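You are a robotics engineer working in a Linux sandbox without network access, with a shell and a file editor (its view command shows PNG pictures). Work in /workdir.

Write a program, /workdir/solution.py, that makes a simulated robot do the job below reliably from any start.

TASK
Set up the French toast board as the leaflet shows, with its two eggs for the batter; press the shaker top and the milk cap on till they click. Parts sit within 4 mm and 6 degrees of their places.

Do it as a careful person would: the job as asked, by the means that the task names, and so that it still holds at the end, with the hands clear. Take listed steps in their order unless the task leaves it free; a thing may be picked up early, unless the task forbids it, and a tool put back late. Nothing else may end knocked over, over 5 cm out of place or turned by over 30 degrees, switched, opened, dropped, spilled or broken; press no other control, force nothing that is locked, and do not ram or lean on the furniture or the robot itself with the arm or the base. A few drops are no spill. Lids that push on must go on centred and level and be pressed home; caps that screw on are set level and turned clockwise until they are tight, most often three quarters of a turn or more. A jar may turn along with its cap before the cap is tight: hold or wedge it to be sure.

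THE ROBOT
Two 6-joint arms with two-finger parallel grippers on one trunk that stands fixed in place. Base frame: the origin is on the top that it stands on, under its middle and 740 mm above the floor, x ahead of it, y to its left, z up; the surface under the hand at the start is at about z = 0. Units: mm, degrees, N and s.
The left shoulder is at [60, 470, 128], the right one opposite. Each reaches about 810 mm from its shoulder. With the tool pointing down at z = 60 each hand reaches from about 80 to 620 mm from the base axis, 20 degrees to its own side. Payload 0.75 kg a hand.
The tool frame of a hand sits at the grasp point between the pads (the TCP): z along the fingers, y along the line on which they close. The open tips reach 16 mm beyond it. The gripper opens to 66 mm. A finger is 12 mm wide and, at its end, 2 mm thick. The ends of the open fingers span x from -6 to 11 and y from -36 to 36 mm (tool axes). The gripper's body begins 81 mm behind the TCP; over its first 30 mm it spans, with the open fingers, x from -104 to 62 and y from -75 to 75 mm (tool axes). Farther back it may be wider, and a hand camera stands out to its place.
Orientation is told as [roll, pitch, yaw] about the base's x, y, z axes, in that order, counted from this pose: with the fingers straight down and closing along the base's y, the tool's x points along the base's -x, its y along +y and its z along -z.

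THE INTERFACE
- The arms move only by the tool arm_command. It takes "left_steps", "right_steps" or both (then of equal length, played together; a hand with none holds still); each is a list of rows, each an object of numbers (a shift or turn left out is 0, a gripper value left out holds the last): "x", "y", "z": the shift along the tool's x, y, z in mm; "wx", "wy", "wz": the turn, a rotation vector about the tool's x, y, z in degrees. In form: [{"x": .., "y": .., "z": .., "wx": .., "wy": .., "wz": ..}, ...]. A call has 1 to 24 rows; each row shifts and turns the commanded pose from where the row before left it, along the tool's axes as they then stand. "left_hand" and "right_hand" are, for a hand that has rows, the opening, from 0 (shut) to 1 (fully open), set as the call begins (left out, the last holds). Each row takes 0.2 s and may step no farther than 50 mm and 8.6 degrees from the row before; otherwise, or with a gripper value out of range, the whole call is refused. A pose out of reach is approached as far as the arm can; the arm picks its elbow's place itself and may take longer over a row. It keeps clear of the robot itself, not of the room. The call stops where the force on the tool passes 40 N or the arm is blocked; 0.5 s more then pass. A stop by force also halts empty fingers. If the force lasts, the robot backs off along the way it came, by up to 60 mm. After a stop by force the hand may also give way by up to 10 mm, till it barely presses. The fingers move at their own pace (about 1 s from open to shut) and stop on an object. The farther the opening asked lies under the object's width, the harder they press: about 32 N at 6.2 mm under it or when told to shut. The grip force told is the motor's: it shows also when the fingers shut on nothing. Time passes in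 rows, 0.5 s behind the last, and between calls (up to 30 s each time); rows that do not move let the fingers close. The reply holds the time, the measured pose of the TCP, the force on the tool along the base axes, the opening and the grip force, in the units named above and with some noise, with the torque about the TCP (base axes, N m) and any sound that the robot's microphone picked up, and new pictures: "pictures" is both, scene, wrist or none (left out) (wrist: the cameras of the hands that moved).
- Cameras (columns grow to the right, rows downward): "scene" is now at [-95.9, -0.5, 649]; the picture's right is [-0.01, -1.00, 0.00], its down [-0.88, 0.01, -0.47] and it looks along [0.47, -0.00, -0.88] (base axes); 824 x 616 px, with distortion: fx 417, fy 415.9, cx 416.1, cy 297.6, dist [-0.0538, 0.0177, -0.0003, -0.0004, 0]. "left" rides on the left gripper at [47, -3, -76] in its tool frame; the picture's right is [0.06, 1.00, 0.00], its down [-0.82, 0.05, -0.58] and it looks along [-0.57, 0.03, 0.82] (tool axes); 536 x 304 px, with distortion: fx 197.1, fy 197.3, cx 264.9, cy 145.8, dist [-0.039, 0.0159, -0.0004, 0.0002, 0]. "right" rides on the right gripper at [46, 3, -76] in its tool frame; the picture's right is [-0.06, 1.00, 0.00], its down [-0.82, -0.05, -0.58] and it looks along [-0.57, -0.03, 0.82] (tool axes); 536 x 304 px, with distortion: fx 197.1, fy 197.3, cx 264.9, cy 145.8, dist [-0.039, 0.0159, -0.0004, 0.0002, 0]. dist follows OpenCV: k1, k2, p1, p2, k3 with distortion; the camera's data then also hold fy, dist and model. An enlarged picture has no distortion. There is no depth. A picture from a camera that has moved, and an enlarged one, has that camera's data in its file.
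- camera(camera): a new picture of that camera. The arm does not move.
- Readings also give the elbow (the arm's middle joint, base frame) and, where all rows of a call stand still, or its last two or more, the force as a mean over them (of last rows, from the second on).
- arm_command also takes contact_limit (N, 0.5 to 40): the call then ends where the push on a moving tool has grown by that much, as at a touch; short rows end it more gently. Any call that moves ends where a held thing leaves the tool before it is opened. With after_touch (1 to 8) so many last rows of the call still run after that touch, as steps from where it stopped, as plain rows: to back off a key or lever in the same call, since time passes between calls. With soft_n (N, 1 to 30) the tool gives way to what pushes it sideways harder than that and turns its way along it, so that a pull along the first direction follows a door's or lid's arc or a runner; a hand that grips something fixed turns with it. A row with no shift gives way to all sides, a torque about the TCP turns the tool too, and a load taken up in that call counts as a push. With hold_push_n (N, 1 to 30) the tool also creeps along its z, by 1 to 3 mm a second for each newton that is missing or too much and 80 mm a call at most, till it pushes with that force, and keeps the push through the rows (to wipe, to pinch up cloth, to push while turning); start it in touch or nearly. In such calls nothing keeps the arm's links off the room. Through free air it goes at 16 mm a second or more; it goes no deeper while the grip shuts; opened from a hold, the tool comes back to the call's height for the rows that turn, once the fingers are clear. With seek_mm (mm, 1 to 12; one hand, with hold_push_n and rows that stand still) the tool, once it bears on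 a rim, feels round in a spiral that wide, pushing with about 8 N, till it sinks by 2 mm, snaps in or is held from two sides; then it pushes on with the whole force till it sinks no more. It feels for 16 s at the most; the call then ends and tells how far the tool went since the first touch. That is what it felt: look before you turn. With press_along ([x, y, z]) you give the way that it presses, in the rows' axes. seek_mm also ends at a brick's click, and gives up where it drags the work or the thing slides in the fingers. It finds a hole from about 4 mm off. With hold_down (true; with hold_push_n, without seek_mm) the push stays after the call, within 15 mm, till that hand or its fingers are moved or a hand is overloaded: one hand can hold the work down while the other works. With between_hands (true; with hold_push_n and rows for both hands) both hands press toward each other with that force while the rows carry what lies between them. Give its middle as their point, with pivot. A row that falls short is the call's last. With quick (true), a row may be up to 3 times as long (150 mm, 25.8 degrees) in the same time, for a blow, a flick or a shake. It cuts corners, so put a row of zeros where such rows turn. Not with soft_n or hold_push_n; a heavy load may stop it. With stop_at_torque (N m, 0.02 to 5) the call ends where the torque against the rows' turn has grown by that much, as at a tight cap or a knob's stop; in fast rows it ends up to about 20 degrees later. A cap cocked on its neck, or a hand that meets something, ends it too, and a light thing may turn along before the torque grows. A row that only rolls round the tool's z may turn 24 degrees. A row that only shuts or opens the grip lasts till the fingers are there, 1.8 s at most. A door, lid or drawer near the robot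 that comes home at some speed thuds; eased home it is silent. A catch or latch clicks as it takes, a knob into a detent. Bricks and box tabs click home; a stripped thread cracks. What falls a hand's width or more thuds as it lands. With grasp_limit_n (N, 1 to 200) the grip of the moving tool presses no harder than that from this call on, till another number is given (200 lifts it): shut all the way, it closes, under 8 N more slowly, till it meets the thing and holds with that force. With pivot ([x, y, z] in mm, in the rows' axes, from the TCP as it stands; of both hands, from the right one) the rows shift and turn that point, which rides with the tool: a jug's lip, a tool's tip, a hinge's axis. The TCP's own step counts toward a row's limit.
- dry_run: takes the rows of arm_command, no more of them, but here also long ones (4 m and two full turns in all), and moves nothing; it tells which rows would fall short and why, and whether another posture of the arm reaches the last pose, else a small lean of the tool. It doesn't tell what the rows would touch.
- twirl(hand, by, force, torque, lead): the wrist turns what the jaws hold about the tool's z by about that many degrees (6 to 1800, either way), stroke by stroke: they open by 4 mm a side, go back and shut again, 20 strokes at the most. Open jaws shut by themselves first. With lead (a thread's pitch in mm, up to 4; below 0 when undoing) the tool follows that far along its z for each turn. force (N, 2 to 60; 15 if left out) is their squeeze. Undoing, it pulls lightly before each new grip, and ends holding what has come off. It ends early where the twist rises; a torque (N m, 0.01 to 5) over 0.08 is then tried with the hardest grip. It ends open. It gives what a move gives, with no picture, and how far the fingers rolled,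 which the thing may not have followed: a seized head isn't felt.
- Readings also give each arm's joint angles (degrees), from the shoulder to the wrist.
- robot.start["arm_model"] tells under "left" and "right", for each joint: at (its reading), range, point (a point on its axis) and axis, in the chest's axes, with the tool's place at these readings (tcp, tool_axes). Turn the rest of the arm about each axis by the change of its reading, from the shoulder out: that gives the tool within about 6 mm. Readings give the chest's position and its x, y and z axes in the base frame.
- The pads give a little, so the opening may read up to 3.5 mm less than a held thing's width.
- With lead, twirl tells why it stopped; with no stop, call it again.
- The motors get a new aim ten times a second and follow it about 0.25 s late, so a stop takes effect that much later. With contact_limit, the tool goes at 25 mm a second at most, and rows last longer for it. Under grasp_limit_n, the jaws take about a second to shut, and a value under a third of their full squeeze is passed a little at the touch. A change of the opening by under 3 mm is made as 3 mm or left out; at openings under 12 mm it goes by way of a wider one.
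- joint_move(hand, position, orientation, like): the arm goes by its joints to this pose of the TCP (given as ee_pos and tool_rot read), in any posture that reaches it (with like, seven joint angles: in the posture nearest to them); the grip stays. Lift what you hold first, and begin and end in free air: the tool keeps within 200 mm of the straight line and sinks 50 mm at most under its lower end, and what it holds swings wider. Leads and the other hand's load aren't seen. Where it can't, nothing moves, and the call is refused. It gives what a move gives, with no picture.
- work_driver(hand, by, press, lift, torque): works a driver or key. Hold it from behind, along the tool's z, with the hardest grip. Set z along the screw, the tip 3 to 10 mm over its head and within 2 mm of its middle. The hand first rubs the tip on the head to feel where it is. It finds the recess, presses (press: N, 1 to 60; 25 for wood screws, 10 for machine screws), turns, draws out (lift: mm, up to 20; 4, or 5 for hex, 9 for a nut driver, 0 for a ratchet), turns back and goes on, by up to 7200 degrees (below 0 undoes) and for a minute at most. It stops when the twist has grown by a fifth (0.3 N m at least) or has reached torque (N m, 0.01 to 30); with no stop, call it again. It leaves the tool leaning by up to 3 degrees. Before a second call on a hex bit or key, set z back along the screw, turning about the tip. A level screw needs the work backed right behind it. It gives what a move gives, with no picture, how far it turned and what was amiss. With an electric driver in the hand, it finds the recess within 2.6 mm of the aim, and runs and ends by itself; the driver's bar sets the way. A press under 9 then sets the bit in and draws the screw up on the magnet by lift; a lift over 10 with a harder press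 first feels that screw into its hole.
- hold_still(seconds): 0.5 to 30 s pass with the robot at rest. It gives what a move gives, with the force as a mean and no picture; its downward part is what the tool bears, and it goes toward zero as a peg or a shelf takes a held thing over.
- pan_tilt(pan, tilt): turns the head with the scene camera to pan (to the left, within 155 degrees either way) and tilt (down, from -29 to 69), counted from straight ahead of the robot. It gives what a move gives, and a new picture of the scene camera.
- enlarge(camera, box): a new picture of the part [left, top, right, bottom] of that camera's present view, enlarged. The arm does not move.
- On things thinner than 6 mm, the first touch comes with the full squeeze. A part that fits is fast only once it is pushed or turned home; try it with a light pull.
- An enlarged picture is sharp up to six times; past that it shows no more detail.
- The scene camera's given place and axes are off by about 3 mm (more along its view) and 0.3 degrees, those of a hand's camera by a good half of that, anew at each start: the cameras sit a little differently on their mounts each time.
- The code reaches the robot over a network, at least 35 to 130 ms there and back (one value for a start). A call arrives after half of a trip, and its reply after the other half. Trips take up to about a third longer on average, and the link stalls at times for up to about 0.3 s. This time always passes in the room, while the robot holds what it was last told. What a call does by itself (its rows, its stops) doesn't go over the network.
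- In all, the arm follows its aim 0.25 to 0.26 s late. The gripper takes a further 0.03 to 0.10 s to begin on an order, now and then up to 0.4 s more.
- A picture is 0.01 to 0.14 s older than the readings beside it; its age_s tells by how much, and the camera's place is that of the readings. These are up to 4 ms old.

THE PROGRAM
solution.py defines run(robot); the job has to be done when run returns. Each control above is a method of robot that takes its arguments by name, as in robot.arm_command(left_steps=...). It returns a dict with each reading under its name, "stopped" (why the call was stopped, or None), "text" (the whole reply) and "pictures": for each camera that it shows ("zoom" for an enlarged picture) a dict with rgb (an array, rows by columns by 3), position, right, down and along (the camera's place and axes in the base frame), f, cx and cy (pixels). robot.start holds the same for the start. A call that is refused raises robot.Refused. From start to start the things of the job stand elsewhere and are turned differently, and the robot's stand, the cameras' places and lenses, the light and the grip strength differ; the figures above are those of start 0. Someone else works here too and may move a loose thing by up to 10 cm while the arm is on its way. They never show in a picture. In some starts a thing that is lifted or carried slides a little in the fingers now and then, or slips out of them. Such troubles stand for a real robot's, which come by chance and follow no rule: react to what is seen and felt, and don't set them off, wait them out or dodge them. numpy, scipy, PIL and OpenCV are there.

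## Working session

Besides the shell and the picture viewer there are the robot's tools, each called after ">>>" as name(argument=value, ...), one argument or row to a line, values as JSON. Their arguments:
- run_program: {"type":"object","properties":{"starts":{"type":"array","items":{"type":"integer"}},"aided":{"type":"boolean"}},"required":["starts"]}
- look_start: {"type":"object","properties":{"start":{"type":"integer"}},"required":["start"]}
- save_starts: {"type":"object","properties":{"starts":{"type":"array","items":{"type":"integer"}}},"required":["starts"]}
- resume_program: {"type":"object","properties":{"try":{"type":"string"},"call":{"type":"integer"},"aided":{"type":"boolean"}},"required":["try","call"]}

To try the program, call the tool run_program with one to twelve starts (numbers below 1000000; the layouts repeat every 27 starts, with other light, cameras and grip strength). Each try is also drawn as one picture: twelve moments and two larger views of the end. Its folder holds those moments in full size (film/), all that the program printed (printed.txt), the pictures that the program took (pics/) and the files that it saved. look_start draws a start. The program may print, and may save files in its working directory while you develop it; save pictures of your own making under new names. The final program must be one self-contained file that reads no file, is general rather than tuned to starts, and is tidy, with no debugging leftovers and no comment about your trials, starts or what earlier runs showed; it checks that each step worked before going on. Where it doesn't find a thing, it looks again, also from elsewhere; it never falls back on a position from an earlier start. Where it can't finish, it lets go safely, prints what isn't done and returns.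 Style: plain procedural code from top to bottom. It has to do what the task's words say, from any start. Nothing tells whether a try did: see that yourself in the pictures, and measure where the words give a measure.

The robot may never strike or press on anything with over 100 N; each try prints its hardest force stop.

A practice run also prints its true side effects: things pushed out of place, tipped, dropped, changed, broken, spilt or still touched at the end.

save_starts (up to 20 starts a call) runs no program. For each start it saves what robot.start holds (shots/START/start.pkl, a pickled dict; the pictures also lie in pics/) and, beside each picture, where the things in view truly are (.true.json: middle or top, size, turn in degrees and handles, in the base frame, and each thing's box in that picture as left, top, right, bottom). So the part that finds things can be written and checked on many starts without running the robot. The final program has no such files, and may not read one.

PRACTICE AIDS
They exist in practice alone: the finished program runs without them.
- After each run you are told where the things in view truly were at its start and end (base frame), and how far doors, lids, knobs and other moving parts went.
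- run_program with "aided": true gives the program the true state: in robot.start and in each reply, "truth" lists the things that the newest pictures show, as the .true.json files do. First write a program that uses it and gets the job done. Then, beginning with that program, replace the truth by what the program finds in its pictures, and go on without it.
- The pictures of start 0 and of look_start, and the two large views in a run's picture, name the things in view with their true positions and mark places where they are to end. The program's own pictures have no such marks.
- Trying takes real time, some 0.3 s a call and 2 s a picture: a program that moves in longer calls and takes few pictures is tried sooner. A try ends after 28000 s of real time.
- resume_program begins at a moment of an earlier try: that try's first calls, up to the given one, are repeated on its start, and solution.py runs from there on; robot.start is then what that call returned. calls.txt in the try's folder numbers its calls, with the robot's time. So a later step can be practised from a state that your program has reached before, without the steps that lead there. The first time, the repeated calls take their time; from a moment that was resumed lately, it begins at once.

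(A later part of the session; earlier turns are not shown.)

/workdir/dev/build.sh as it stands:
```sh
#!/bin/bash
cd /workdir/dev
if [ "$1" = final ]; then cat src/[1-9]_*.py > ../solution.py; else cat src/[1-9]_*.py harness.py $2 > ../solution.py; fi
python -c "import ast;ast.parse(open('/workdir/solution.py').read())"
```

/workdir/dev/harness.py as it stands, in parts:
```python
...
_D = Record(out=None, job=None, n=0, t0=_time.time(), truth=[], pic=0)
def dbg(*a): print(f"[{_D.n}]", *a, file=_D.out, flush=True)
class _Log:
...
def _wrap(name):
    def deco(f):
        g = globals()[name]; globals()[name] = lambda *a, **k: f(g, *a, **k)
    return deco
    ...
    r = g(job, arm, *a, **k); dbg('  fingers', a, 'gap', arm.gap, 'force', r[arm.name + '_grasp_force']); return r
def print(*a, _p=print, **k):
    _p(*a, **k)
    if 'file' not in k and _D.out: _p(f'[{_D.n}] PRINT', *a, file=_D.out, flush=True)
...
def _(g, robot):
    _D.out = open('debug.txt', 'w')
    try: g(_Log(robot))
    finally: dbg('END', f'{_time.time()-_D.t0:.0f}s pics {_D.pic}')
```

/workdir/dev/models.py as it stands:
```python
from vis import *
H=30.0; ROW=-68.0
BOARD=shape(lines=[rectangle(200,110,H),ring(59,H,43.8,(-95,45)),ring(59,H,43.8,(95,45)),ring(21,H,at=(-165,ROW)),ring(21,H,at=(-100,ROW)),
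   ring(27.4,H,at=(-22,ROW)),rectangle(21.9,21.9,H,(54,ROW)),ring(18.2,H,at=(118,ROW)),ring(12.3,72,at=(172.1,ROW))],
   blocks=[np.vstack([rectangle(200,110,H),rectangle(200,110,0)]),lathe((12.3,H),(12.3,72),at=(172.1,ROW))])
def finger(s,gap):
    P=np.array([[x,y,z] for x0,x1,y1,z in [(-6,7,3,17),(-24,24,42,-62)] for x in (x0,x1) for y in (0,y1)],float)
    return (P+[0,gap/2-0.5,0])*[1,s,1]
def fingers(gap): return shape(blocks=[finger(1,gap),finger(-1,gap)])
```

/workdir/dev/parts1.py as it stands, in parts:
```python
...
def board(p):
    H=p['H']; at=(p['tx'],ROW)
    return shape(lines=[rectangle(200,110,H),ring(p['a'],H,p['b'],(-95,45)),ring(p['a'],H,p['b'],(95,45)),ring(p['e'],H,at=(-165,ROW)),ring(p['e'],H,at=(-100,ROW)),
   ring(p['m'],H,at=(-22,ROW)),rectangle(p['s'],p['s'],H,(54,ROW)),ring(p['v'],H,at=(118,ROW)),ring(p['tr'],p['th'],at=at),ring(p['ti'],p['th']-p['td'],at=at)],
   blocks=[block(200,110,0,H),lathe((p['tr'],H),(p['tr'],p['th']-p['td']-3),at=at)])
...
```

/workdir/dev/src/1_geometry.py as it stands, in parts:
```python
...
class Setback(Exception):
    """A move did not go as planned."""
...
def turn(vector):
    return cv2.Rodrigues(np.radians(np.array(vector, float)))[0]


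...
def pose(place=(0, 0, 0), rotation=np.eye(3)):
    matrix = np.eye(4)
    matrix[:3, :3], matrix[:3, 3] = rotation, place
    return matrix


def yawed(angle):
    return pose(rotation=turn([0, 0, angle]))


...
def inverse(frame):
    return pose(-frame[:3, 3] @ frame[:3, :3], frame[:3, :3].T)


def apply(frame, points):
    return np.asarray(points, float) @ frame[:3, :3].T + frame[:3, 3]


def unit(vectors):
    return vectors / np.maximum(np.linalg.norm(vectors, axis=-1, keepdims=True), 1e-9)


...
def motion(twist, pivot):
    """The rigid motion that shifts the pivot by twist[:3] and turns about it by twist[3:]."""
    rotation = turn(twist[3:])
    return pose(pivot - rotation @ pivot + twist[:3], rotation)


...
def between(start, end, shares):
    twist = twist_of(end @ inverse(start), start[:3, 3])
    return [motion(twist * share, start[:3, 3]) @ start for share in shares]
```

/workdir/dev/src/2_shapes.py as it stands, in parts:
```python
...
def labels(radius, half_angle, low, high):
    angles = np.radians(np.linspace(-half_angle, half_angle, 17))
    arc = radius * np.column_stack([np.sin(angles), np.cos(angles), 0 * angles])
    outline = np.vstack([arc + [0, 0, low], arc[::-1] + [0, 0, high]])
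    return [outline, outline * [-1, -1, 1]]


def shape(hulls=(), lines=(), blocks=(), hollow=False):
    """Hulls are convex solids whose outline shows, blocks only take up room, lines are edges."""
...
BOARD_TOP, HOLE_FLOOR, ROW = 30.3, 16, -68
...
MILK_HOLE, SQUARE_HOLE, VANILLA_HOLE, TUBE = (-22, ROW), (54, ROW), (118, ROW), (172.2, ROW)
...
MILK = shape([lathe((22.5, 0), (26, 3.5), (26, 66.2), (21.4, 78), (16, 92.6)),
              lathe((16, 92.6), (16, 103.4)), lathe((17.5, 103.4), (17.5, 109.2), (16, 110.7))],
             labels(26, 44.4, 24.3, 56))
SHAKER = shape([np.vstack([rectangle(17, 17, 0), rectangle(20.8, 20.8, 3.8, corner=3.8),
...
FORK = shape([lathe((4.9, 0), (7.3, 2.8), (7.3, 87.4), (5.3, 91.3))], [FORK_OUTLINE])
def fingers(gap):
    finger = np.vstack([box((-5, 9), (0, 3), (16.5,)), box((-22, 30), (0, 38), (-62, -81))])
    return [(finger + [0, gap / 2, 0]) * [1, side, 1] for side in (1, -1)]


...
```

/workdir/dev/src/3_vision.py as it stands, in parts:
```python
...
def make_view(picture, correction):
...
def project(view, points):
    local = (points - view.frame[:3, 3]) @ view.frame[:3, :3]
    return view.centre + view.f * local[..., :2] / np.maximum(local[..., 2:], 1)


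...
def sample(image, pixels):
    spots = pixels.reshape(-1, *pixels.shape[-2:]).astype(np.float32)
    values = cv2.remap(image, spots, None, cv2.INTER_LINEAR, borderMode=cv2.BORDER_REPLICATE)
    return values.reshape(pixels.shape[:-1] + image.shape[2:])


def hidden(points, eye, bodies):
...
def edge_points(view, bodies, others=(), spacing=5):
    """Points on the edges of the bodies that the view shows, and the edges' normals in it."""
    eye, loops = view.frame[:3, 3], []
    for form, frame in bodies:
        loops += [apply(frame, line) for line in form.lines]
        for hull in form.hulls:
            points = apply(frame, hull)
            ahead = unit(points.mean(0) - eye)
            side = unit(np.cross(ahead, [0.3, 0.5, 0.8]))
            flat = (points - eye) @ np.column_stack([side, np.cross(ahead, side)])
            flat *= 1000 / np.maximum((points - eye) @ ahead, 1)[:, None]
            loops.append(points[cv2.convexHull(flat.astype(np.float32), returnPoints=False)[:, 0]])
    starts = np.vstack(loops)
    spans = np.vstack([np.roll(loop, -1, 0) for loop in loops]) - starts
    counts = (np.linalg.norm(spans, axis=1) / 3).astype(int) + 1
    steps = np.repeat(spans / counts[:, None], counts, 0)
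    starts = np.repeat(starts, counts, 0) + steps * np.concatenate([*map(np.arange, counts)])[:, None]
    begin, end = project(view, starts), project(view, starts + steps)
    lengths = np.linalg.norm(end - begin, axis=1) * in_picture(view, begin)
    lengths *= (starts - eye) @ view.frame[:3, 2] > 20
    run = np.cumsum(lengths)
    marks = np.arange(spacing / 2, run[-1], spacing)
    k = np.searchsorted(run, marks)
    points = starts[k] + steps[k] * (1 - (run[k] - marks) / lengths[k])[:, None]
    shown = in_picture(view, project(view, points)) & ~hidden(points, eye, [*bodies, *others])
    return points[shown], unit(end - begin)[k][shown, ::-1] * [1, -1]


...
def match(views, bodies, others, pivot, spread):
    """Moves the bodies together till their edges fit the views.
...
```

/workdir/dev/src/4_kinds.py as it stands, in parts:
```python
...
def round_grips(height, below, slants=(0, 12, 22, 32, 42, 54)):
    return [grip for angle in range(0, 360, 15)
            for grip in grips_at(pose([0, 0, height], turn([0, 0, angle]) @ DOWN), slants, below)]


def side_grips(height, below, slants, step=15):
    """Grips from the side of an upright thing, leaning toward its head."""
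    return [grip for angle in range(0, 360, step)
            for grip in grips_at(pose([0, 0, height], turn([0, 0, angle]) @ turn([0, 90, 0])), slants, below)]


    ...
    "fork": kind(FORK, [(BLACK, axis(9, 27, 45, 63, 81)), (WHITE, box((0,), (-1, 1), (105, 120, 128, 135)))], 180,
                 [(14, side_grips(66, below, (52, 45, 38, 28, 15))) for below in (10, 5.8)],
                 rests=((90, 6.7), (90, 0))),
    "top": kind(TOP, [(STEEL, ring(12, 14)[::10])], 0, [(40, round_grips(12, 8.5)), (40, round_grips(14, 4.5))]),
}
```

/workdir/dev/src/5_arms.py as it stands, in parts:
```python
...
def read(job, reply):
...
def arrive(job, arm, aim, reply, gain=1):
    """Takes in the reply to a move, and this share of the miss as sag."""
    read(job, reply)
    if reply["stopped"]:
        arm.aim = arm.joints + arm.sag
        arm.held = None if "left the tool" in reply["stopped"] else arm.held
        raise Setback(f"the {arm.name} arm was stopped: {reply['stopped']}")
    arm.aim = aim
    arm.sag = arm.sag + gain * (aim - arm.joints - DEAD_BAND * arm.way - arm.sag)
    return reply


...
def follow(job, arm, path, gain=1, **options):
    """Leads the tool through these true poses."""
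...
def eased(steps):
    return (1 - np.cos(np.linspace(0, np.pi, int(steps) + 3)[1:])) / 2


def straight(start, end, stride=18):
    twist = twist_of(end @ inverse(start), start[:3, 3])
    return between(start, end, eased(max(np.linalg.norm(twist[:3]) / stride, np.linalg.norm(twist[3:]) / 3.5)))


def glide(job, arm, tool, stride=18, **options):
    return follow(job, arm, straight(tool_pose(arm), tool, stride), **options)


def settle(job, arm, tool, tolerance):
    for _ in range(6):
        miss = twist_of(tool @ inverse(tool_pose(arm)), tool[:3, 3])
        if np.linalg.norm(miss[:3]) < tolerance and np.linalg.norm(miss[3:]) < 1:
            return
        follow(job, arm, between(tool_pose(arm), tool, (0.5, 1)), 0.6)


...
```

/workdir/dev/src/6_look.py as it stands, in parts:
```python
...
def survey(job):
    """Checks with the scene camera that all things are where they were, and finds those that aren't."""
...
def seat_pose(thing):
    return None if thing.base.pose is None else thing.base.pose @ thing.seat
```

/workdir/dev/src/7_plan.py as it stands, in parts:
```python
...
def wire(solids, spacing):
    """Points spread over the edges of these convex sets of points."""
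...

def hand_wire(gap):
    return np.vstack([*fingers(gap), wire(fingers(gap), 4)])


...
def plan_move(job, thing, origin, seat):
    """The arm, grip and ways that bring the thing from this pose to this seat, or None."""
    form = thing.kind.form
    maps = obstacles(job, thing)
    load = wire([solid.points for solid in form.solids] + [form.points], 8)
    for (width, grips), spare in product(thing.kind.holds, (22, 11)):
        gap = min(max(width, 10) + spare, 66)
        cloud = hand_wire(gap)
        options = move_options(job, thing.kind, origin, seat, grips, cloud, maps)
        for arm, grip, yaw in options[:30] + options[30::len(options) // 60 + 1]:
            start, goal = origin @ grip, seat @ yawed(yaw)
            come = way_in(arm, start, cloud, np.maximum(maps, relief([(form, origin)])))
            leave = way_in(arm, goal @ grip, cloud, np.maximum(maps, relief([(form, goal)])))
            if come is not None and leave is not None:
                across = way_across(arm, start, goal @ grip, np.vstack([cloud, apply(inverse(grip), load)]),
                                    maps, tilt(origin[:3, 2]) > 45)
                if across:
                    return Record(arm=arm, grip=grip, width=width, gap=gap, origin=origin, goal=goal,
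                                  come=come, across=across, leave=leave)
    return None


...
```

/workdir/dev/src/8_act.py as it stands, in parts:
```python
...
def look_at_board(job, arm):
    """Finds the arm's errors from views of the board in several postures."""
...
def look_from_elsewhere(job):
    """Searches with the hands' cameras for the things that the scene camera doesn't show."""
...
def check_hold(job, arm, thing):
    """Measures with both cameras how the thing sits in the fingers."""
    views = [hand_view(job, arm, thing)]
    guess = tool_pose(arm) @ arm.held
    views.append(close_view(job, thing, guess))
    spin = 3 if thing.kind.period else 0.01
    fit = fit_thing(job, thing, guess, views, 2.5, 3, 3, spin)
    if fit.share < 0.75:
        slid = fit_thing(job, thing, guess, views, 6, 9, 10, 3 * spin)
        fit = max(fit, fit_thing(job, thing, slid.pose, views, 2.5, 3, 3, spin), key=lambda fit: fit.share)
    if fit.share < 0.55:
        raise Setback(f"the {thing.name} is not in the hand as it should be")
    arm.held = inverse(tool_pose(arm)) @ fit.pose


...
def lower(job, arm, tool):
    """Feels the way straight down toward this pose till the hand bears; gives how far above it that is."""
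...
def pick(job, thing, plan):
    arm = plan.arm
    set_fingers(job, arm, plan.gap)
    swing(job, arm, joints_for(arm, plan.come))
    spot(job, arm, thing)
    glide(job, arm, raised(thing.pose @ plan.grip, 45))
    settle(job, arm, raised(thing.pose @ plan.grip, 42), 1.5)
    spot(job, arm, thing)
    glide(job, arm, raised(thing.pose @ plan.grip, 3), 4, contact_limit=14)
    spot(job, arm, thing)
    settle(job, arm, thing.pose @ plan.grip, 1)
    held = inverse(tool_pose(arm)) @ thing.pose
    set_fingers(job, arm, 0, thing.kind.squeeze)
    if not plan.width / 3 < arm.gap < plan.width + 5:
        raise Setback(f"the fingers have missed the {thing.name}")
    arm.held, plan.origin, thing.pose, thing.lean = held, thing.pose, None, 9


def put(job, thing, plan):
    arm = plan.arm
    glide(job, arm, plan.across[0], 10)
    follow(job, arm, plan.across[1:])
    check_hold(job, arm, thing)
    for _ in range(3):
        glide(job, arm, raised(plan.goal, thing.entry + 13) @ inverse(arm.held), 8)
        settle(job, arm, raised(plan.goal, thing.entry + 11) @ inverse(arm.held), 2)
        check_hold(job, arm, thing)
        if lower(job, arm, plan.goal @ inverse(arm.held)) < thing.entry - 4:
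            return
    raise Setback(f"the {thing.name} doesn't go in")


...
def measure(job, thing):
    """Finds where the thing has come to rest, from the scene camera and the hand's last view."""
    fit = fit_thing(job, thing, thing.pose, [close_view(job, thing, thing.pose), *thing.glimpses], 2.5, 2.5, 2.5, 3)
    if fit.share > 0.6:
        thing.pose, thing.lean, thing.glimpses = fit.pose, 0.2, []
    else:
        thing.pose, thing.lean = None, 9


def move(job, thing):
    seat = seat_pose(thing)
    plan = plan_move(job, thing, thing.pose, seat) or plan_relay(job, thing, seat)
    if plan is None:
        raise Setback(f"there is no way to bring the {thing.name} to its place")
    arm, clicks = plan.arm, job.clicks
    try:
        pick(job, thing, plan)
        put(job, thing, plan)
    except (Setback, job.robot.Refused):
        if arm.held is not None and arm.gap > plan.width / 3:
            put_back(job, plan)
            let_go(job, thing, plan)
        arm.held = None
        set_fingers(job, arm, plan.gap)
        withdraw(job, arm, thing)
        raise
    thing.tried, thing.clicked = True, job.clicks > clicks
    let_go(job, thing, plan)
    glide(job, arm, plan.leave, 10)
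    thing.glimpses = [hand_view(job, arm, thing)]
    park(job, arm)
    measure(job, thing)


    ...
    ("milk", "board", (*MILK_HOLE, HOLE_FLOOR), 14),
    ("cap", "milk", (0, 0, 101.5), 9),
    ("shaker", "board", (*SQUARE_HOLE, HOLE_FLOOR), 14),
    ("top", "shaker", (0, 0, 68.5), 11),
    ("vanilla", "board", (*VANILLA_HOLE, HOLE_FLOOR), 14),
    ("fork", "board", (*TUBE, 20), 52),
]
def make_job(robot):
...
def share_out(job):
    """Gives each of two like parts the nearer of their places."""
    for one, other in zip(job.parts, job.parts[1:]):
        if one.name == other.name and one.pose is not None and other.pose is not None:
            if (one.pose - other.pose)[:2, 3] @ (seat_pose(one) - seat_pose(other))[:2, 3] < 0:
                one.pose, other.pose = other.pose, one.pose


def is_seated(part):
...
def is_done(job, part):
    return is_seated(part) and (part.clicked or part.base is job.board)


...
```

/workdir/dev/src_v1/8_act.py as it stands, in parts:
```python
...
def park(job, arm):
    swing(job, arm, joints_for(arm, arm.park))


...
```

View /workdir/dev/a.png

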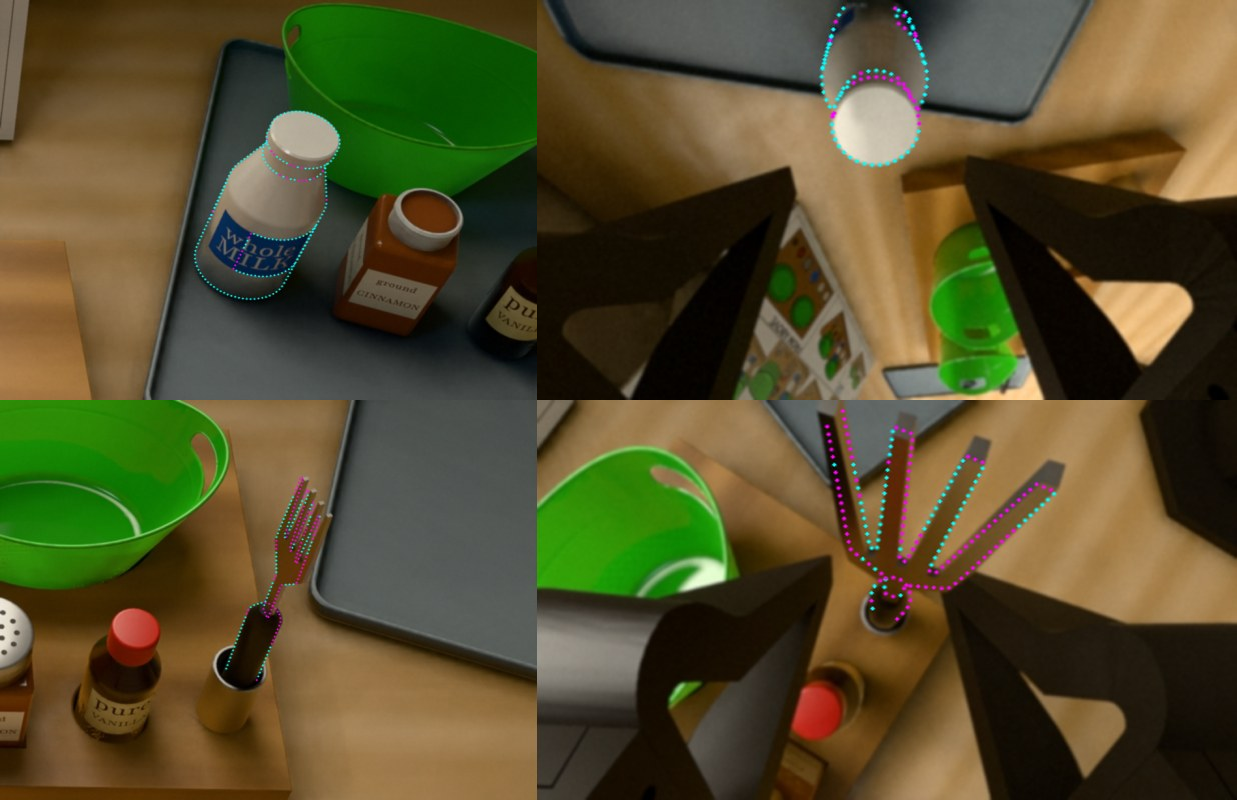

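```bash
cd /workdir/dev; cat > replay.py <<'E'
import sys,pickle,json,glob,time,os
sys.path.insert(0,'/workdir/dev')
from parts1 import true_pose
exec(''.join(open(f).read() for f in sorted(glob.glob('/workdir/dev/src/[1-8]_*.py'))))
np.set_printoptions(linewidth=200, suppress=True, precision=2)
def load(run):
    f=open(f'/workdir/runs/{run}/log.pkl','rb'); L={}
    while True:
        try: n,name,kw,r=pickle.load(f); L[n]=(name,kw,r)
        except EOFError: return L
def view_of(run,L,n,corr=np.eye(4)):
    p=dict(L[n][2]['pictures']['zoom']); p['rgb']=cv2.imread(f'/workdir/runs/{run}/pics/{n:03d}_zoom.png')[...,::-1]
    return make_view(p,corr)
def draw(v,P,col=(0,255,255),im=None):
    im=np.clip(v.image-25,0,255).astype(np.uint8)[...,::-1].copy() if im is None else im
    for a,b in project(v,np.array(P,float)): cv2.circle(im,(int(a*16),int(b*16)),14,col,-1,cv2.LINE_AA,4)
    return im
E
grep -h "fit search fork" ../runs/017_start3/debug.txt ../runs/017_start9/debug.txt | grep "share 0.[789]" | cut -c1-150 | head -n 8
python - <<'E'
exec(open('replay.py').read())
for run,n,T in (('017_start3',29,pose([425.1,-321.5,4.5])@yawed(69.4)),('017_start9',29,pose([333.5,-277.9,4.5])@yawed(90))):
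    L=load(run); v=view_of(run,L,n)
    f=match([v],[(shape(MILK.hulls),T)],[],T[:3,3]+[0,0,60],np.diag([4,4,3,.5,.5,.01])); T=f.change@T
    out=[]
    for a in range(-90,271,2):
        line=apply(T,[[26*np.sin(np.radians(a)),26*np.cos(np.radians(a)),z] for z in np.linspace(26,54,15)])
        if hidden(line,v.frame[:3,3],[(MILK,T)]).any(): continue
        c=sample(v.image,project(v,line)); out.append((a,int(100*(c[:,2]>1.4*c[:,0]).mean())))
    print(run,f.share,[o for o,p in zip(out,out[1:]+out[:1]) if (o[1]>15)!=(p[1]>15)], out[0],out[-1])
E
```

```text
[32]   fit search fork 1 share 0.77 n 366 d [-0.1  0.7  0.3 -0.  -0.   0.1] [277.4 456.3  18.3] yaw 0.4 tilt 90.0 | e-t [-4.  -1.7  0.3] yaw 180.0 til
[33]   fit search fork 1 share 0.85 n 422 d [ 0.3  0.4 -0.5 -0.   0.1  0. ] [290.2 436.2  17.8] yaw -5.1 tilt 90.0 | e-t [ 7.5 -0.5 -0.2] yaw 175.0 ti
017_start3 0.1806409964797857 [] (-86, 0) (110, 0)
017_start9 0.1327222918753493 [] (-62, 0) (132, 0)
```

```bash
cd /workdir/dev; ls ../runs/017_start3/pics | sed -n '7,60p' | grep png | tr '\n' ' '; head -n 5 ../runs/017_start3/calls.txt; sed -n '28,33p' ../runs/017_start3/calls.txt | cut -c1-150
```

```text
003_scene.png 004_zoom.png 005_zoom.png 006_zoom.png 007_zoom.png 009_zoom.png 010_zoom.png 011_zoom.png 012_zoom.png 013_zoom.png 014_zoom.png 015_zoom.png 016_zoom.png 017_zoom.png 018_zoom.png 019_zoom.png 021_zoom.png 022_zoom.png 023_zoom.png 024_zoom.png 025_zoom.png 026_zoom.png 028_zoom.png 029_zoom.png 030_zoom.png 031_zoom.png 032_zoom.png 1 2.5 s joint_move
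2 4.3 s joint_move
3 5.5 s pan_tilt
4 5.6 s enlarge
5 5.8 s enlarge
28 37.9 s enlarge
29 41.5 s enlarge
30 42.8 s enlarge
31 43.6 s enlarge
32 52.5 s enlarge
33 53.2 s enlarge
```

```bash
cd /workdir/dev; rm -f a.png; python - <<'E'
exec(open('replay.py').read())
ims=[]
for run,n,T in (('017_start3',29,pose([429,-319,4])@yawed(69)),('017_start9',29,pose([329,-276,4])@yawed(90))):
    L=load(run); v=view_of(run,L,n)
    f=match([v],[(shape(MILK.hulls),T)],[],T[:3,3]+[0,0,60],np.diag([8,8,3,.5,.5,.01])); T=f.change@T
    print(f.share,v.size,L[n][1])
    ims.append(draw(v,apply(T,[[26*np.sin(np.radians(a)),26*np.cos(np.radians(a)),57] for a in range(-60,61,10)])))
for run,n,T in (('017_start3',32,pose([277.4,456.3,18.3])),('017_start9',33,pose([290.2,436.2,17.8]))):
    L=load(run); v=view_of(run,L,n); T=T@pose(rotation=turn([0,0,-90 if '3' in run[-1] else -95])@turn([0,90,0]))
    f=match([v],[(FORK,T)],[],T[:3,3],np.diag([8,8,1,.5,.5,2])); T=f.change@T; print(f.share)
    ims.append(draw(v,apply(T,[[7,y,z] for z in range(0,100,10) for y in (-15,15)])))
cv2.imwrite('a.png',cv2.resize(np.vstack([np.hstack(ims[:2]),np.hstack(ims[2:])]),None,fx=.8,fy=.8))
E
```

```text
0.18643187289513838 [824 613] {'camera': 'scene', 'box': [499, 215, 636, 318]}
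0.12648709357803367 [824 613] {'camera': 'scene', 'box': [513, 253, 651, 355]}
0.18736414160046094
0.19682088908038817
```

View /workdir/dev/a.png

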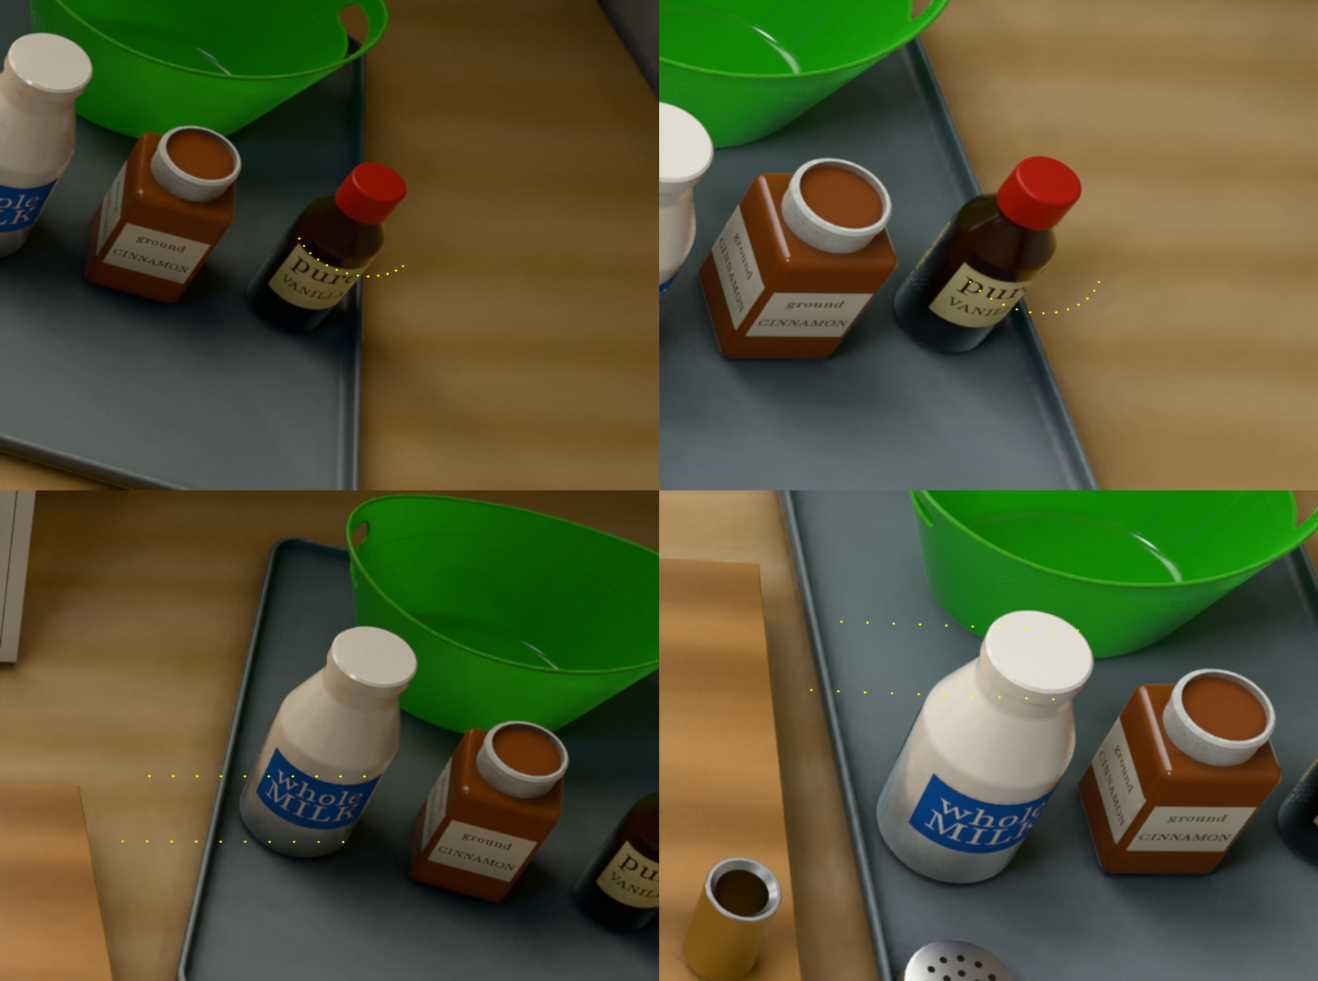

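```bash
cd /workdir/dev; rm -f a.png; python - <<'E'
s=open('replay.py').read()
s=s.replace("cv2.imread(f'/workdir/runs/{run}/pics/{n:03d}_zoom.png')","cv2.imread(sorted(glob.glob(f'/workdir/runs/{run}/pics/*_zoom.png'),key=lambda f:int(f.split('/')[-1].split('_')[0]))[sum(L[k][0]=='enlarge' for k in L if k<n)])")
open('replay.py','w').write(s)
exec(s)
ims=[]
for run,n,T in (('017_start3',29,pose([429,-319,4])@yawed(69)),('017_start9',29,pose([329,-276,4])@yawed(90))):
    L=load(run); v=view_of(run,L,n)
    f=match([v],[(shape(MILK.hulls),T)],[],T[:3,3]+[0,0,60],np.diag([8,8,3,.5,.5,.01])); T=f.change@T
    print(f.share,v.size,L[n][1])
    ims.append(draw(v,apply(T,[[26*np.sin(np.radians(a)),26*np.cos(np.radians(a)),57] for a in range(-60,61,10)]))[100:500])
for run,n,T in (('017_start3',32,pose([277.4,456.3,18.3])),('017_start9',33,pose([290.2,436.2,17.8]))):
    L=load(run); v=view_of(run,L,n); T=T@pose(rotation=turn([0,0,-90 if '3' in run[-1] else -95])@turn([0,90,0]))
    f=match([v],[(FORK,T)],[],T[:3,3],np.diag([8,8,1,.5,.5,2])); T=f.change@T; print(f.share)
    ims.append(draw(v,apply(T,[[7,y,z] for z in range(0,100,10) for y in (-15,15)]))[150:450])
cv2.imwrite('a.png',np.vstack([np.hstack([i[:,100:750] for i in ims[:2]]),np.hstack([i[:,:650] for i in ims[2:]])]))
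E
```

```text
0.8764140610171667 [824 613] {'camera': 'scene', 'box': [499, 215, 636, 318]}
0.8905100702574046 [824 613] {'camera': 'scene', 'box': [513, 253, 651, 355]}
0.6672017049948887
0.61265096472954
```

View /workdir/dev/a.png

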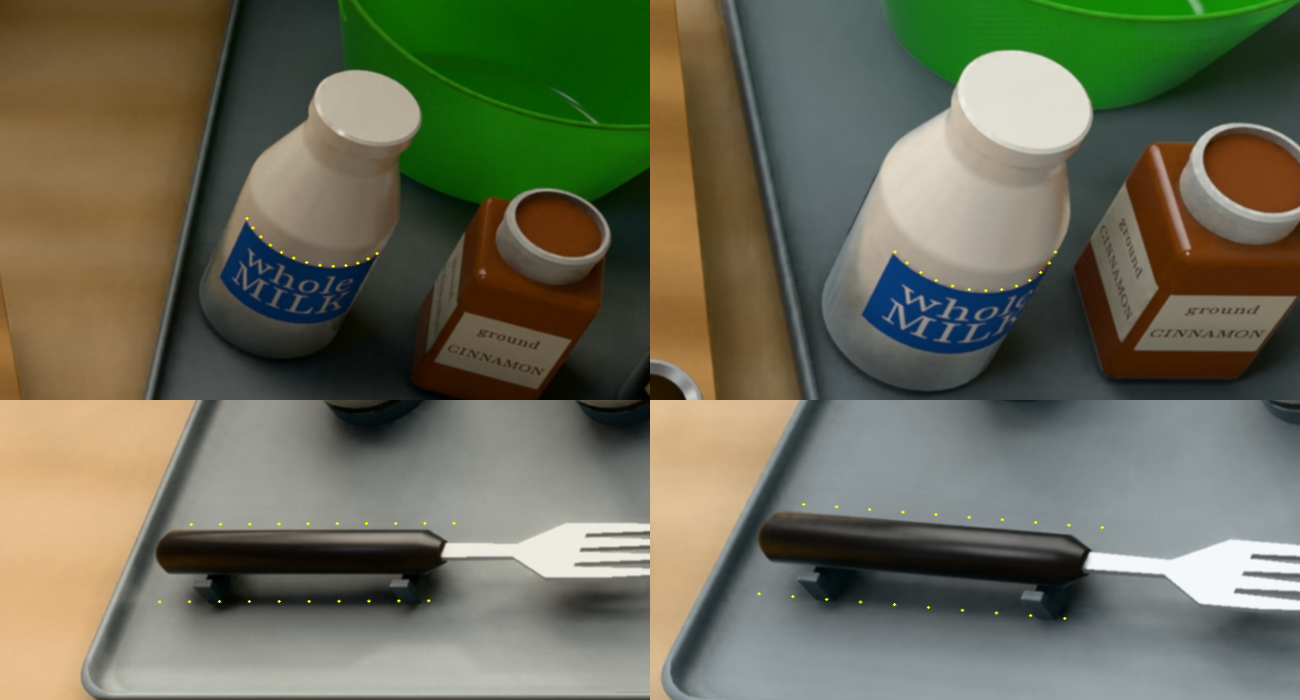

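```bash
cd /workdir; cat > solution.py <<'E'
import numpy as np
def run(robot):
    s=robot.start; print(s['right_ee_pos'], s['right_tool_rot'], s['time'])
    r=robot.arm_command(right_steps=[{}]*2, hold_push_n=5, seek_mm=3)
    print(r['time'], r['right_ee_pos'], r['right_tool_rot'], r['right_wrist_force'], r['stopped'], r['right_finger_gap'])
    print([l for l in r['text'].split('\n') if not l.startswith(('left','right','chest','head'))])
    r=robot.hold_still(seconds=1); print(r['right_ee_pos'], r['right_wrist_force'])
    r=robot.arm_command(right_steps=[{}]*2); print(r['right_ee_pos'], r['right_wrist_force'])
E
```

```text
(no output)
```

>>> resume_program(
  try="017_start9",
  call=445,
  aided=true,
)

```text
start 9: the program ran to its end; ended at 554 s after 3 calls; force stops 0; side effects: es shaker is still touched; picture: runs/018_start9/film.png
truly, at the start (base frame, mm): station board middle [342.0, -10.0, 36.0], turned -94.0 degrees; dipping tub middle [466.0, 332.0, 42.0], turned -95.0 degrees; dipping tub middle [447.0, -345.0, 42.0], turned -90.0 degrees; white egg middle [358.0, 387.0, 32.0], turned -95.0 degrees; white egg middle [350.0, 298.0, 32.0], turned -95.0 degrees; small milk bottle middle [329.0, -276.0, 59.0], turned -90.0 degrees; square cinnamon shaker middle [329.0, -350.0, 44.0], turned -90.0 degrees; vanilla bottle middle [328.0, -418.0, 49.0], turned -90.0 degrees; beating fork middle [275.0, 349.0, 18.0], turned 175.0 degrees; milk bottle cap middle [76.0, -302.0, 6.0], turned 109.0 degrees; shaker top middle [253.0, -262.0, 12.0], turned -129.0 degrees; french toast board leaflet middle [637.0, -6.0, 133.0], turned -89.0 degrees; milk and spice tray middle [359.0, -345.0, 6.0], turned -90.0 degrees; egg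 tray middle [379.0, 340.0, 8.0], turned -95.0 degrees
truly, at the end (base frame, mm): station board middle [342.0, -10.0, 36.0], turned -94.0 degrees; dipping tub middle [395.0, 81.0, 54.0], turned -95.0 degrees; dipping tub middle [380.0, -107.0, 54.0], turned -95.0 degrees; white egg middle [288.0, 159.0, 44.0], turned -126.0 degrees; white egg middle [283.0, 94.0, 44.0], turned -128.0 degrees; small milk bottle middle [276.0, 18.0, 71.0], turned 69.0 degrees; square cinnamon shaker middle [271.0, -55.0, 69.0], turned -93.0 degrees; vanilla bottle middle [328.0, -418.0, 49.0], turned -90.0 degrees; beating fork middle [275.0, 349.0, 18.0], turned 175.0 degrees; milk bottle cap middle [276.0, 18.0, 123.0], turned 12.0 degrees; shaker top middle [253.0, -262.0, 12.0], turned -129.0 degrees; yellow napkin middle [136.0, 749.0, 24.0], its own corners [[103.0, 779.0, 1.0], [124.0, 631.0, 5.0], [165.0, 775.0, 59.0], [144.0, 873.0, -11.0]], 22% lying open; milk and spice tray middle [359.0, -345.0, 6.0], turned -90.0 degrees; french toast board leaflet middle [637.0, -6.0, 133.0], turned -89.0 degrees; egg tray middle [379.0, 340.0, 8.0], turned -95.0 degrees
[272.3, -58.6, 113.5] [-0.1, 0.9, 41.1] 534.1
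551.6 [272.3, -54.5, 112.6] [0.5, -0.5, 42.0] [2.1, 5.9, 4.3] None 32.8
['time: 551.6', 'the right tool went since the first touch: [-1.7, 1.0, -0.5]']
[272.3, -54.7, 112.6] [1.0, 4.3, 3.9]
[272.3, -54.8, 112.6] [2.1, 5.0, 4.6]
```

```bash
cd /workdir/dev; cat > ed.py <<'E'
def sub(f,a,b,n=1):
    import glob
    f=glob.glob(f'/workdir/dev/src/{f}_*.py')[0] if isinstance(f,int) else f'/workdir/dev/{f}'
    s=open(f).read(); assert s.count(a)>=1,(f,a); open(f,'w').write(s.replace(a,b) if n==0 else s.replace(a,b,n))
E
python - <<'E'
from ed import sub
sub(2,'labels(26, 44.4,','labels(26, 60,')
sub(3,'view.frame[:3, 2] > 20','view.frame[:3, 2] > 45')
sub(4,'[(14, side_grips(66, below, (52, 45, 38, 28, 15))) for below in (10, 5.8)]','[(14.6, side_grips(56, below, (45, 38, 28, 15))) for below in (10, 5.8)]')
sub(4,'[(40, round_grips(12, 8.5)), (40, round_grips(14, 4.5))]','[(39.4, round_grips(12, 8.5)), (39.4, round_grips(14, 4.5))]')
sub(7,'''def hand_wire(gap):
    return np.vstack([*fingers(gap), wire(fingers(gap), 4)])
''','''def hand_wire(*gaps):
    """Points on the fingers at these openings."""
    solids = [finger for gap in gaps for finger in fingers(gap)]
    return np.vstack([*solids, wire(solids, 4)])
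''')
sub(7,'cloud = hand_wire(gap)','cloud = hand_wire(gap, (gap + width) / 2, width)')
sub(5,'''        arm.held = None if "left the tool" in reply["stopped"] else arm.held
        raise Setback(f"the {arm.name} arm was stopped: {reply['stopped']}")
''','''    if arm.held is not None and ("left the tool" in str(reply["stopped"]) or arm.gap < arm.least_gap):
        arm.held = None
        raise Setback(f"the {arm.name} hand has lost its hold")
    if reply["stopped"]:
        raise Setback(f"the {arm.name} arm was stopped: {reply['stopped']}")
''')
sub(5,'''    if reply["stopped"]:
        arm.aim = arm.joints + arm.sag
''','''    arm.aim = arm.joints + arm.sag if reply["stopped"] else aim
''')
sub(5,'''    arm.aim = aim
    arm.sag''','''    arm.sag''')
sub(8,'''    if not plan.width / 3 < arm.gap < plan.width + 5:
        raise Setback(f"the fingers have missed the {thing.name}")
    arm.held, plan.origin, thing.pose, thing.lean = held, thing.pose, None, 9
''','''    if not max(plan.width - 5, 0.5) < arm.gap < plan.width + 1.5:
        raise Setback(f"the fingers haven't closed on the {thing.name} alone")
    arm.held, arm.least_gap = held, arm.gap / 3
    plan.origin, thing.pose, thing.lean = thing.pose, None, 9
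''')
sub(8,'''def put(job, thing, plan):''','''def tip_in(job, arm, seat):
    """Dips a corner of the square foot into its hole, draws it against the walls, and rights it."""
    way = job.board.pose[:3, :3] @ [1, -1, 0]
    corner = seat[:3, 3] + 20.8 * way

    def tool(shift, depth, lean):
        twist = [*(shift * way[:2]), BOARD_TOP - HOLE_FLOOR - depth, *(lean * unit(np.cross([0, 0, 1], way)))]
        return motion(np.array(twist), corner) @ seat @ inverse(arm.held)

    glide(job, arm, tool(-3, -8, 12), 8)
    for depth in (-4, 0, 3.2):
        settle(job, arm, tool(-3, depth, 12), 1)
    follow(job, arm, straight(tool(-3, 3.2, 12), tool(3, 3.2, 12), 2)
           + between(tool(3, 3.2, 12), tool(3, 5, 0), eased(8)), 0)


def put(job, thing, plan):''')
sub(8,'''        if lower(job, arm, plan.goal @ inverse(arm.held)) < thing.entry - 4:''','''        if thing.name == "shaker":
            tip_in(job, arm, plan.goal)
        if lower(job, arm, plan.goal @ inverse(arm.held)) < thing.entry - 4:''')
sub(8,'if arm.held is not None and arm.gap > plan.width / 3:','if arm.held is not None:')
sub(8,'''    if fit.share < 0.55:
        raise''','''    if fit.share < 0.5:
        raise''')
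sub(8,'''    if fit.share > 0.6:
        thing.pose, thing.lean''','''    if fit.share > 0.5:
        thing.pose, thing.lean''')
sub(8,'(0, 0, 101.5), 9)','(0, 0, 101.3), 9)')
sub(8,'(0, 0, 68.5), 11)','(0, 0, 67), 12)')
sub(8,'(*TUBE, 20), 52)','(*TUBE, BOARD_TOP), 42)')
sub(8,'''            if (one.pose - other.pose)[:2, 3] @ (seat_pose(one) - seat_pose(other))[:2, 3] < 0:
                one.pose, other.pose = other.pose, one.pose
''','''            ways = np.sqrt([[np.linalg.norm((part.pose - seat_pose(owner))[:3, 3]) for owner in (one, other)]
                            for part in (one, other)])
            if ways[0, 1] + ways[1, 0] < ways[0, 0] + ways[1, 1]:
                one.pose, one.lean, other.pose, other.lean = other.pose, other.lean, one.pose, one.lean
''')
s=open('src/8_act.py').read()
i=s.index('def run(robot):')
s=s[:i]+'''def work(job):
    """Takes the steps in their order, each till it is done; gives the parts that aren't."""
    while True:
        share_out(job)
        todo = [part for part in job.parts if not is_done(job, part)]
        if not todo or todo[0].attempts == 6:
            return todo
        part = todo[0]
        part.attempts += 1
        try:
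            if part.pose is None or job.board.pose is None:
                look_from_elsewhere(job)
                continue
            (press if is_seated(part) else move)(job, part)
        except (Setback, job.robot.Refused) as trouble:
            print(f"Setback: {trouble}")
        survey(job)


def run(robot):
    job = make_job(robot)
    read(job, robot.start)
    for arm in job.arms:
        park(job, arm)
    job.whole = robot.pan_tilt(pan=0, tilt=54)["pictures"]["scene"]
    survey(job)
    if job.board.pose is None:
        look_from_elsewhere(job)
    if job.board.pose is None:
        print("Nothing is done: the board was not found.")
        return
    for arm in job.arms:
        look_at_board(job, arm)
    look_from_elsewhere(job)
    left = work(job)
    print("Not done: " + ", ".join(part.name for part in left) if left else "The board is set up.")
'''
open('src/8_act.py','w').write(s)
sub('harness.py','''    try: g(_Log(robot))
''','''    try:
        if robot.start['time'] > 0:
            path = open('/workdir/dev/resume.txt').read().strip(); st = _pickle.load(open(path, 'rb')); _D.n = st['n']
            job = make_job(_Log(robot)); vars(job).update(st['job'])
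            for a, b in zip(job.arms + job.things, st['items']): vars(a).update(b)
            dbg('RESUMED', path, [p.name for p in work(job)])
        else: g(_Log(robot))
''')
sub('harness.py','''def print(*a''','''@_wrap('share_out')
def _(g, job):
    _pickle.dump(dict(n=_D.n, job={k: v for k, v in vars(job).items() if k not in ('robot', 'arms', 'things', 'parts', 'board')},
        items=[{k: v for k, v in vars(x).items() if k not in ('kind', 'base', 'seat', 'entry')} for x in job.arms + job.things]), open(f'state{_D.n}.pkl', 'wb'))
    g(job)
def print(*a''')
E
cat testplan.py | head -n 40; ./build.sh; (timeout 550 python testplan.py "range(0,14)" > /tmp/a.txt 2>&1 &  timeout 550 python testplan.py "range(14,27)" > /tmp/b.txt 2>&1; wait); cat /tmp/a.txt /tmp/b.txt
```

```text
import sys,pickle,json,glob,time
sys.path.insert(0,'/workdir/dev')
from parts1 import true_pose
exec(''.join(open(f).read() for f in sorted(glob.glob('/workdir/dev/src/[1-7]_*.py'))))
np.set_printoptions(linewidth=200, suppress=True, precision=2)
NAMES={'station board':'board','egg tray':'tray','milk and spice tray':'tray','dipping tub':'tub','vanilla bottle':'vanilla','milk bottle cap':'cap','square cinnamon shaker':'shaker','small milk bottle':'milk','white egg':'egg','beating fork':'fork','shaker top':'top'}
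def layout(s):
    tr=json.load(open(glob.glob(f'/workdir/shots/{s}/pics/*scene.true.json')[0])); tr=tr if isinstance(tr,list) else tr['things']
    job=Record(arms=[make_arm('left',1,[200,560,260]),make_arm('right',-1,[250,-480,300])])
    job.things=[Record(name=NAMES[t['name']],kind=KINDS[NAMES[t['name']]],pose=true_pose(t)) for t in tr if t['name'] in NAMES]
    job.board=job.things[0]
    for a in job.arms: a.joints=joints_for(a,a.park); a.gap=66
    return job
def steps_of(job):
    B=job.things[0].pose; by=lambda n:[t for t in job.things if t.name==n]
    steps=[]
    for n,ats in (('tub',OVALS),('egg',EGG_HOLES)):
        ps=[B@pose([*a,16]) for a in ats]; th=by(n)
        if sum(((t.pose-p)[:2,3]**2).sum() for t,p in zip(th,ps))>sum(((t.pose-p)[:2,3]**2).sum() for t,p in zip(th[::-1],ps)): th=th[::-1]
        steps+=list(zip(th,ps))
    for n,a,z in (('milk',MILK_HOLE,16),('cap',MILK_HOLE,117),('shaker',SQUARE_HOLE,16),('top',SQUARE_HOLE,85),('vanilla',VANILLA_HOLE,16),('fork',TUBE,30)): steps.append((by(n)[0],B@pose([*a,z])))
    return steps
if __name__=='__main__':
  for s in eval(sys.argv[1]):
    job=layout(s); t0=time.time(); line=[]
    for t,p in steps_of(job):
        for rep in range(3):
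            pl=plan_move(job,t,t.pose,p)
            if pl is None:
                pl=plan_relay(job,t,p)
                if pl is None: line.append(t.name[:4]+':NONE'); break
                line.append(f'RELAY{pl.goal[:2,3].round()}{pl.arm.name[0]}'); t.pose=pl.goal; continue
            line.append(f"{t.name[:4]}:{pl.arm.name[0]}{tilt(-(t.pose@pl.grip)[:3,2]):.0f}"+(f"/{tilt(-(pl.goal@pl.grip)[:3,2]):.0f}" if t.name=='fork' else '')+('!' if pl.gap<pl.width+20 else '')); t.pose=pl.goal
            if not t.kind.period or round(heading(inverse(p)@pl.goal))%t.kind.period==0: break
        t.pose=p
    print(s,round(heading(job.board.pose)),*line,round(time.time()-t0),flush=True)
0 -172 tub:l18 tub:r16 egg:l0 egg:l12 milk:r42 cap:r32 shak:r22 top:r22 vani:r22 fork:l28/62 fork:l45/45 8
1 -97 tub:l14 tub:r22 egg:l0 egg:l12 milk:r12 cap:r22 shak:r0 top:r22 vani:r0 fork:l40/52! fork:r45/45 8
2 172 tub:r23 tub:l14 egg:l22 egg:l12 milk:r12 cap:r22 shak:r0 top:r0 vani:r0 fork:l38/52 fork:l52/52 fork:l52/52 7
3 -91 tub:l14 tub:r16 egg:l0 egg:l12 milk:r12 cap:r12 shak:r0 top:r12 vani:r0 RELAY[180. 165.]l fork:r15/75! 24
4 -9 tub:l18 tub:r34 egg:l12 egg:l22 milk:r12 cap:r12 shak:r12 top:r12 vani:r12 fork:l38/52 fork:r45/45 fork:r45/45 9
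5 178 tub:r15 tub:l16 egg:l12 egg:l0 milk:r22 cap:r22 shak:r22 top:r22 vani:r22 fork:l38/52 fork:l45/45 8
6 -89 tub:l16 tub:r15 egg:l12 egg:l12 milk:r22 cap:r22 shak:r0 top:r0 vani:r0 fork:l45/45! fork:r45/45 13
7 -4 tub:l18 tub:r23 egg:l22 egg:l0 milk:r0 cap:r0 shak:r0 top:r12 vani:r0 fork:l28/62 fork:r45/45 fork:r45/45 10
8 -179 tub:l47 tub:r14 egg:l32 egg:l22 milk:r0 cap:r22 shak:r0 top:r0 vani:r0 fork:l33/75! fork:r52/52 8
9 -94 tub:l14 tub:r18 egg:l0 egg:l12 milk:r12 cap:r22 shak:r0 top:r22 vani:r0 fork:l45/45! fork:r45/45 9
10 -95 tub:l15 tub:r15 egg:l0 egg:l12 milk:r32 cap:r22 shak:r0 top:r0 vani:r0 fork:l38/52 fork:r45/45 10
11 -90 tub:l15 tub:r18 egg:l12 egg:l12 milk:r12 cap:r12 shak:r0 top:r12 vani:r0 RELAY[180. 165.]l fork:r15/75! 24
12 -155 tub:l15 tub:r15 egg:l0 egg:l12 milk:r32 cap:r32 shak:r22 top:r12 vani:r22 fork:l40/52! fork:l52/52! fork:l52/52! 20
13 -91 tub:l18 tub:r15 egg:l12 egg:l12 milk:r32 cap:NONE shak:r12 top:r12 vani:r0 fork:l38/52 fork:r45/45 46
14 -92 tub:l14 tub:r23 egg:l0 egg:l12 milk:r12 cap:r12 shak:r0 top:r0 vani:r0 fork:l40/52! fork:r45/45 8
15 -158 tub:l15 tub:r14 egg:l12 egg:l12 milk:r0 cap:r12 shak:r0 top:r0 vani:r0 fork:NONE 219
16 -15 tub:l14 tub:r20 egg:l12 egg:l22 milk:r12 cap:r12 shak:r12 top:r32! vani:r12 fork:l38/52 fork:r45/45 fork:r45/45 8
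17 -93 tub:l14 tub:r18 egg:l0 egg:l12 milk:r12 cap:r12 shak:r0 top:r0 vani:r0 fork:l45/45! fork:r45/45 9
18 96 tub:r18 tub:l14 egg:l12 egg:l12 milk:r22 cap:r22 shak:r42! top:l32 vani:r54 vani:l0 fork:l38/52 14
19 -90 tub:l14 tub:r18 egg:l12 egg:l12 milk:r32 cap:r22 shak:r0 top:r0 vani:r0 fork:l45/45! fork:r45/45 10
20 0 tub:l14 tub:r15 egg:l22 RELAY[260.  80.]l egg:r12 milk:r0 cap:r12 shak:r0 top:r22 vani:r0 RELAY[305.  80.]l fork:r15/75 fork:r45/45 17
21 -90 tub:l14 tub:r18 egg:l0 egg:l12 milk:r12 cap:r12 shak:r0 top:r0 vani:r0 RELAY[180. 165.]l fork:r28/62! 24
22 -91 tub:l14 tub:r22 egg:l0 egg:l12 milk:r12 cap:r12 shak:r0 top:r0 vani:r0 RELAY[180. 165.]l fork:r15/75! 24
23 -85 tub:l14 tub:r15 egg:l0 egg:l12 milk:r12 cap:r12 shak:r0 top:r0 vani:r0 fork:l31/62! fork:r45/45 8
24 -94 tub:l16 tub:r15 egg:l12 egg:l12 milk:r32 cap:r12 shak:r0 top:r12 vani:r0 RELAY[140.  -5.]l fork:r15/75 18
25 172 tub:r15 tub:l18 egg:l12 egg:l12 milk:r32 cap:l32 shak:r22 top:r22 vani:r32 fork:l38/52 9
26 -91 tub:l16 tub:r15 egg:l12 egg:l12 milk:r32 cap:r12 shak:r0 top:r0 vani:r0 RELAY[140.  -5.]l fork:r15/75! 18
```

```bash
cd /workdir; python - <<'E'
import json,glob
d=json.load(open(glob.glob('shots/13/pics/*scene.true.json')[0]))
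print([k for k in d if k!='things'], {k:str(v)[:600] for k,v in d.items() if k!='things'})
for t in d['things']:
    if any(w in t['name'] for w in ('fork','cap','tray','board')): print(t)
E
ls start0 start0/pics
```

```text
['time_s'] {'time_s': '0.0'}
{'name': 'station board', 'centre': [368.0, 95.0, 36.0], 'size': [400.0, 220.0, 72.0], 'yaw': -91.0, 'tilt': 0, 'foot_top_z': [0.0, 72.0], 'box': [311, 246, 501, 353]}
{'name': 'beating fork', 'centre': [242.0, 458.0, 18.0], 'size': [15.0, 23.0, 176.0], 'yaw': 179.0, 'tilt': 90, 'foot_top_z': [9.0, 28.0], 'box': [202, 311, 279, 329]}
{'name': 'milk bottle cap', 'centre': [251.0, -214.0, 10.0], 'size': [42.0, 42.0, 12.0], 'yaw': -40.0, 'tilt': 0, 'foot_top_z': [4.0, 17.0], 'box': [539, 350, 561, 370]}
{'name': 'milk and spice tray', 'centre': [390.0, -281.0, 6.0], 'size': [210.0, 310.0, 12.0], 'yaw': -84.0, 'tilt': 0, 'foot_top_z': [0.0, 12.0], 'box': [521, 257, 642, 377]}
{'name': 'french toast board leaflet', 'centre': [634.0, 75.0, 133.0], 'size': [420.0, 193.0, 265.0], 'yaw': -90.0, 'tilt': 0, 'foot_top_z': [0.0, 265.0], 'box': [350, 113, 536, 256]}
{'name': 'egg tray', 'centre': [346.0, 457.0, 8.0], 'size': [210.0, 310.0, 16.0], 'yaw': -91.0, 'tilt': 0, 'foot_top_z': [0.0, 16.0], 'box': [189, 241, 322, 350]}
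start0:
pics

start0/pics:
000_left.json
000_left.png
000_right.json
000_right.png
000_scene.json
000_scene.png
```

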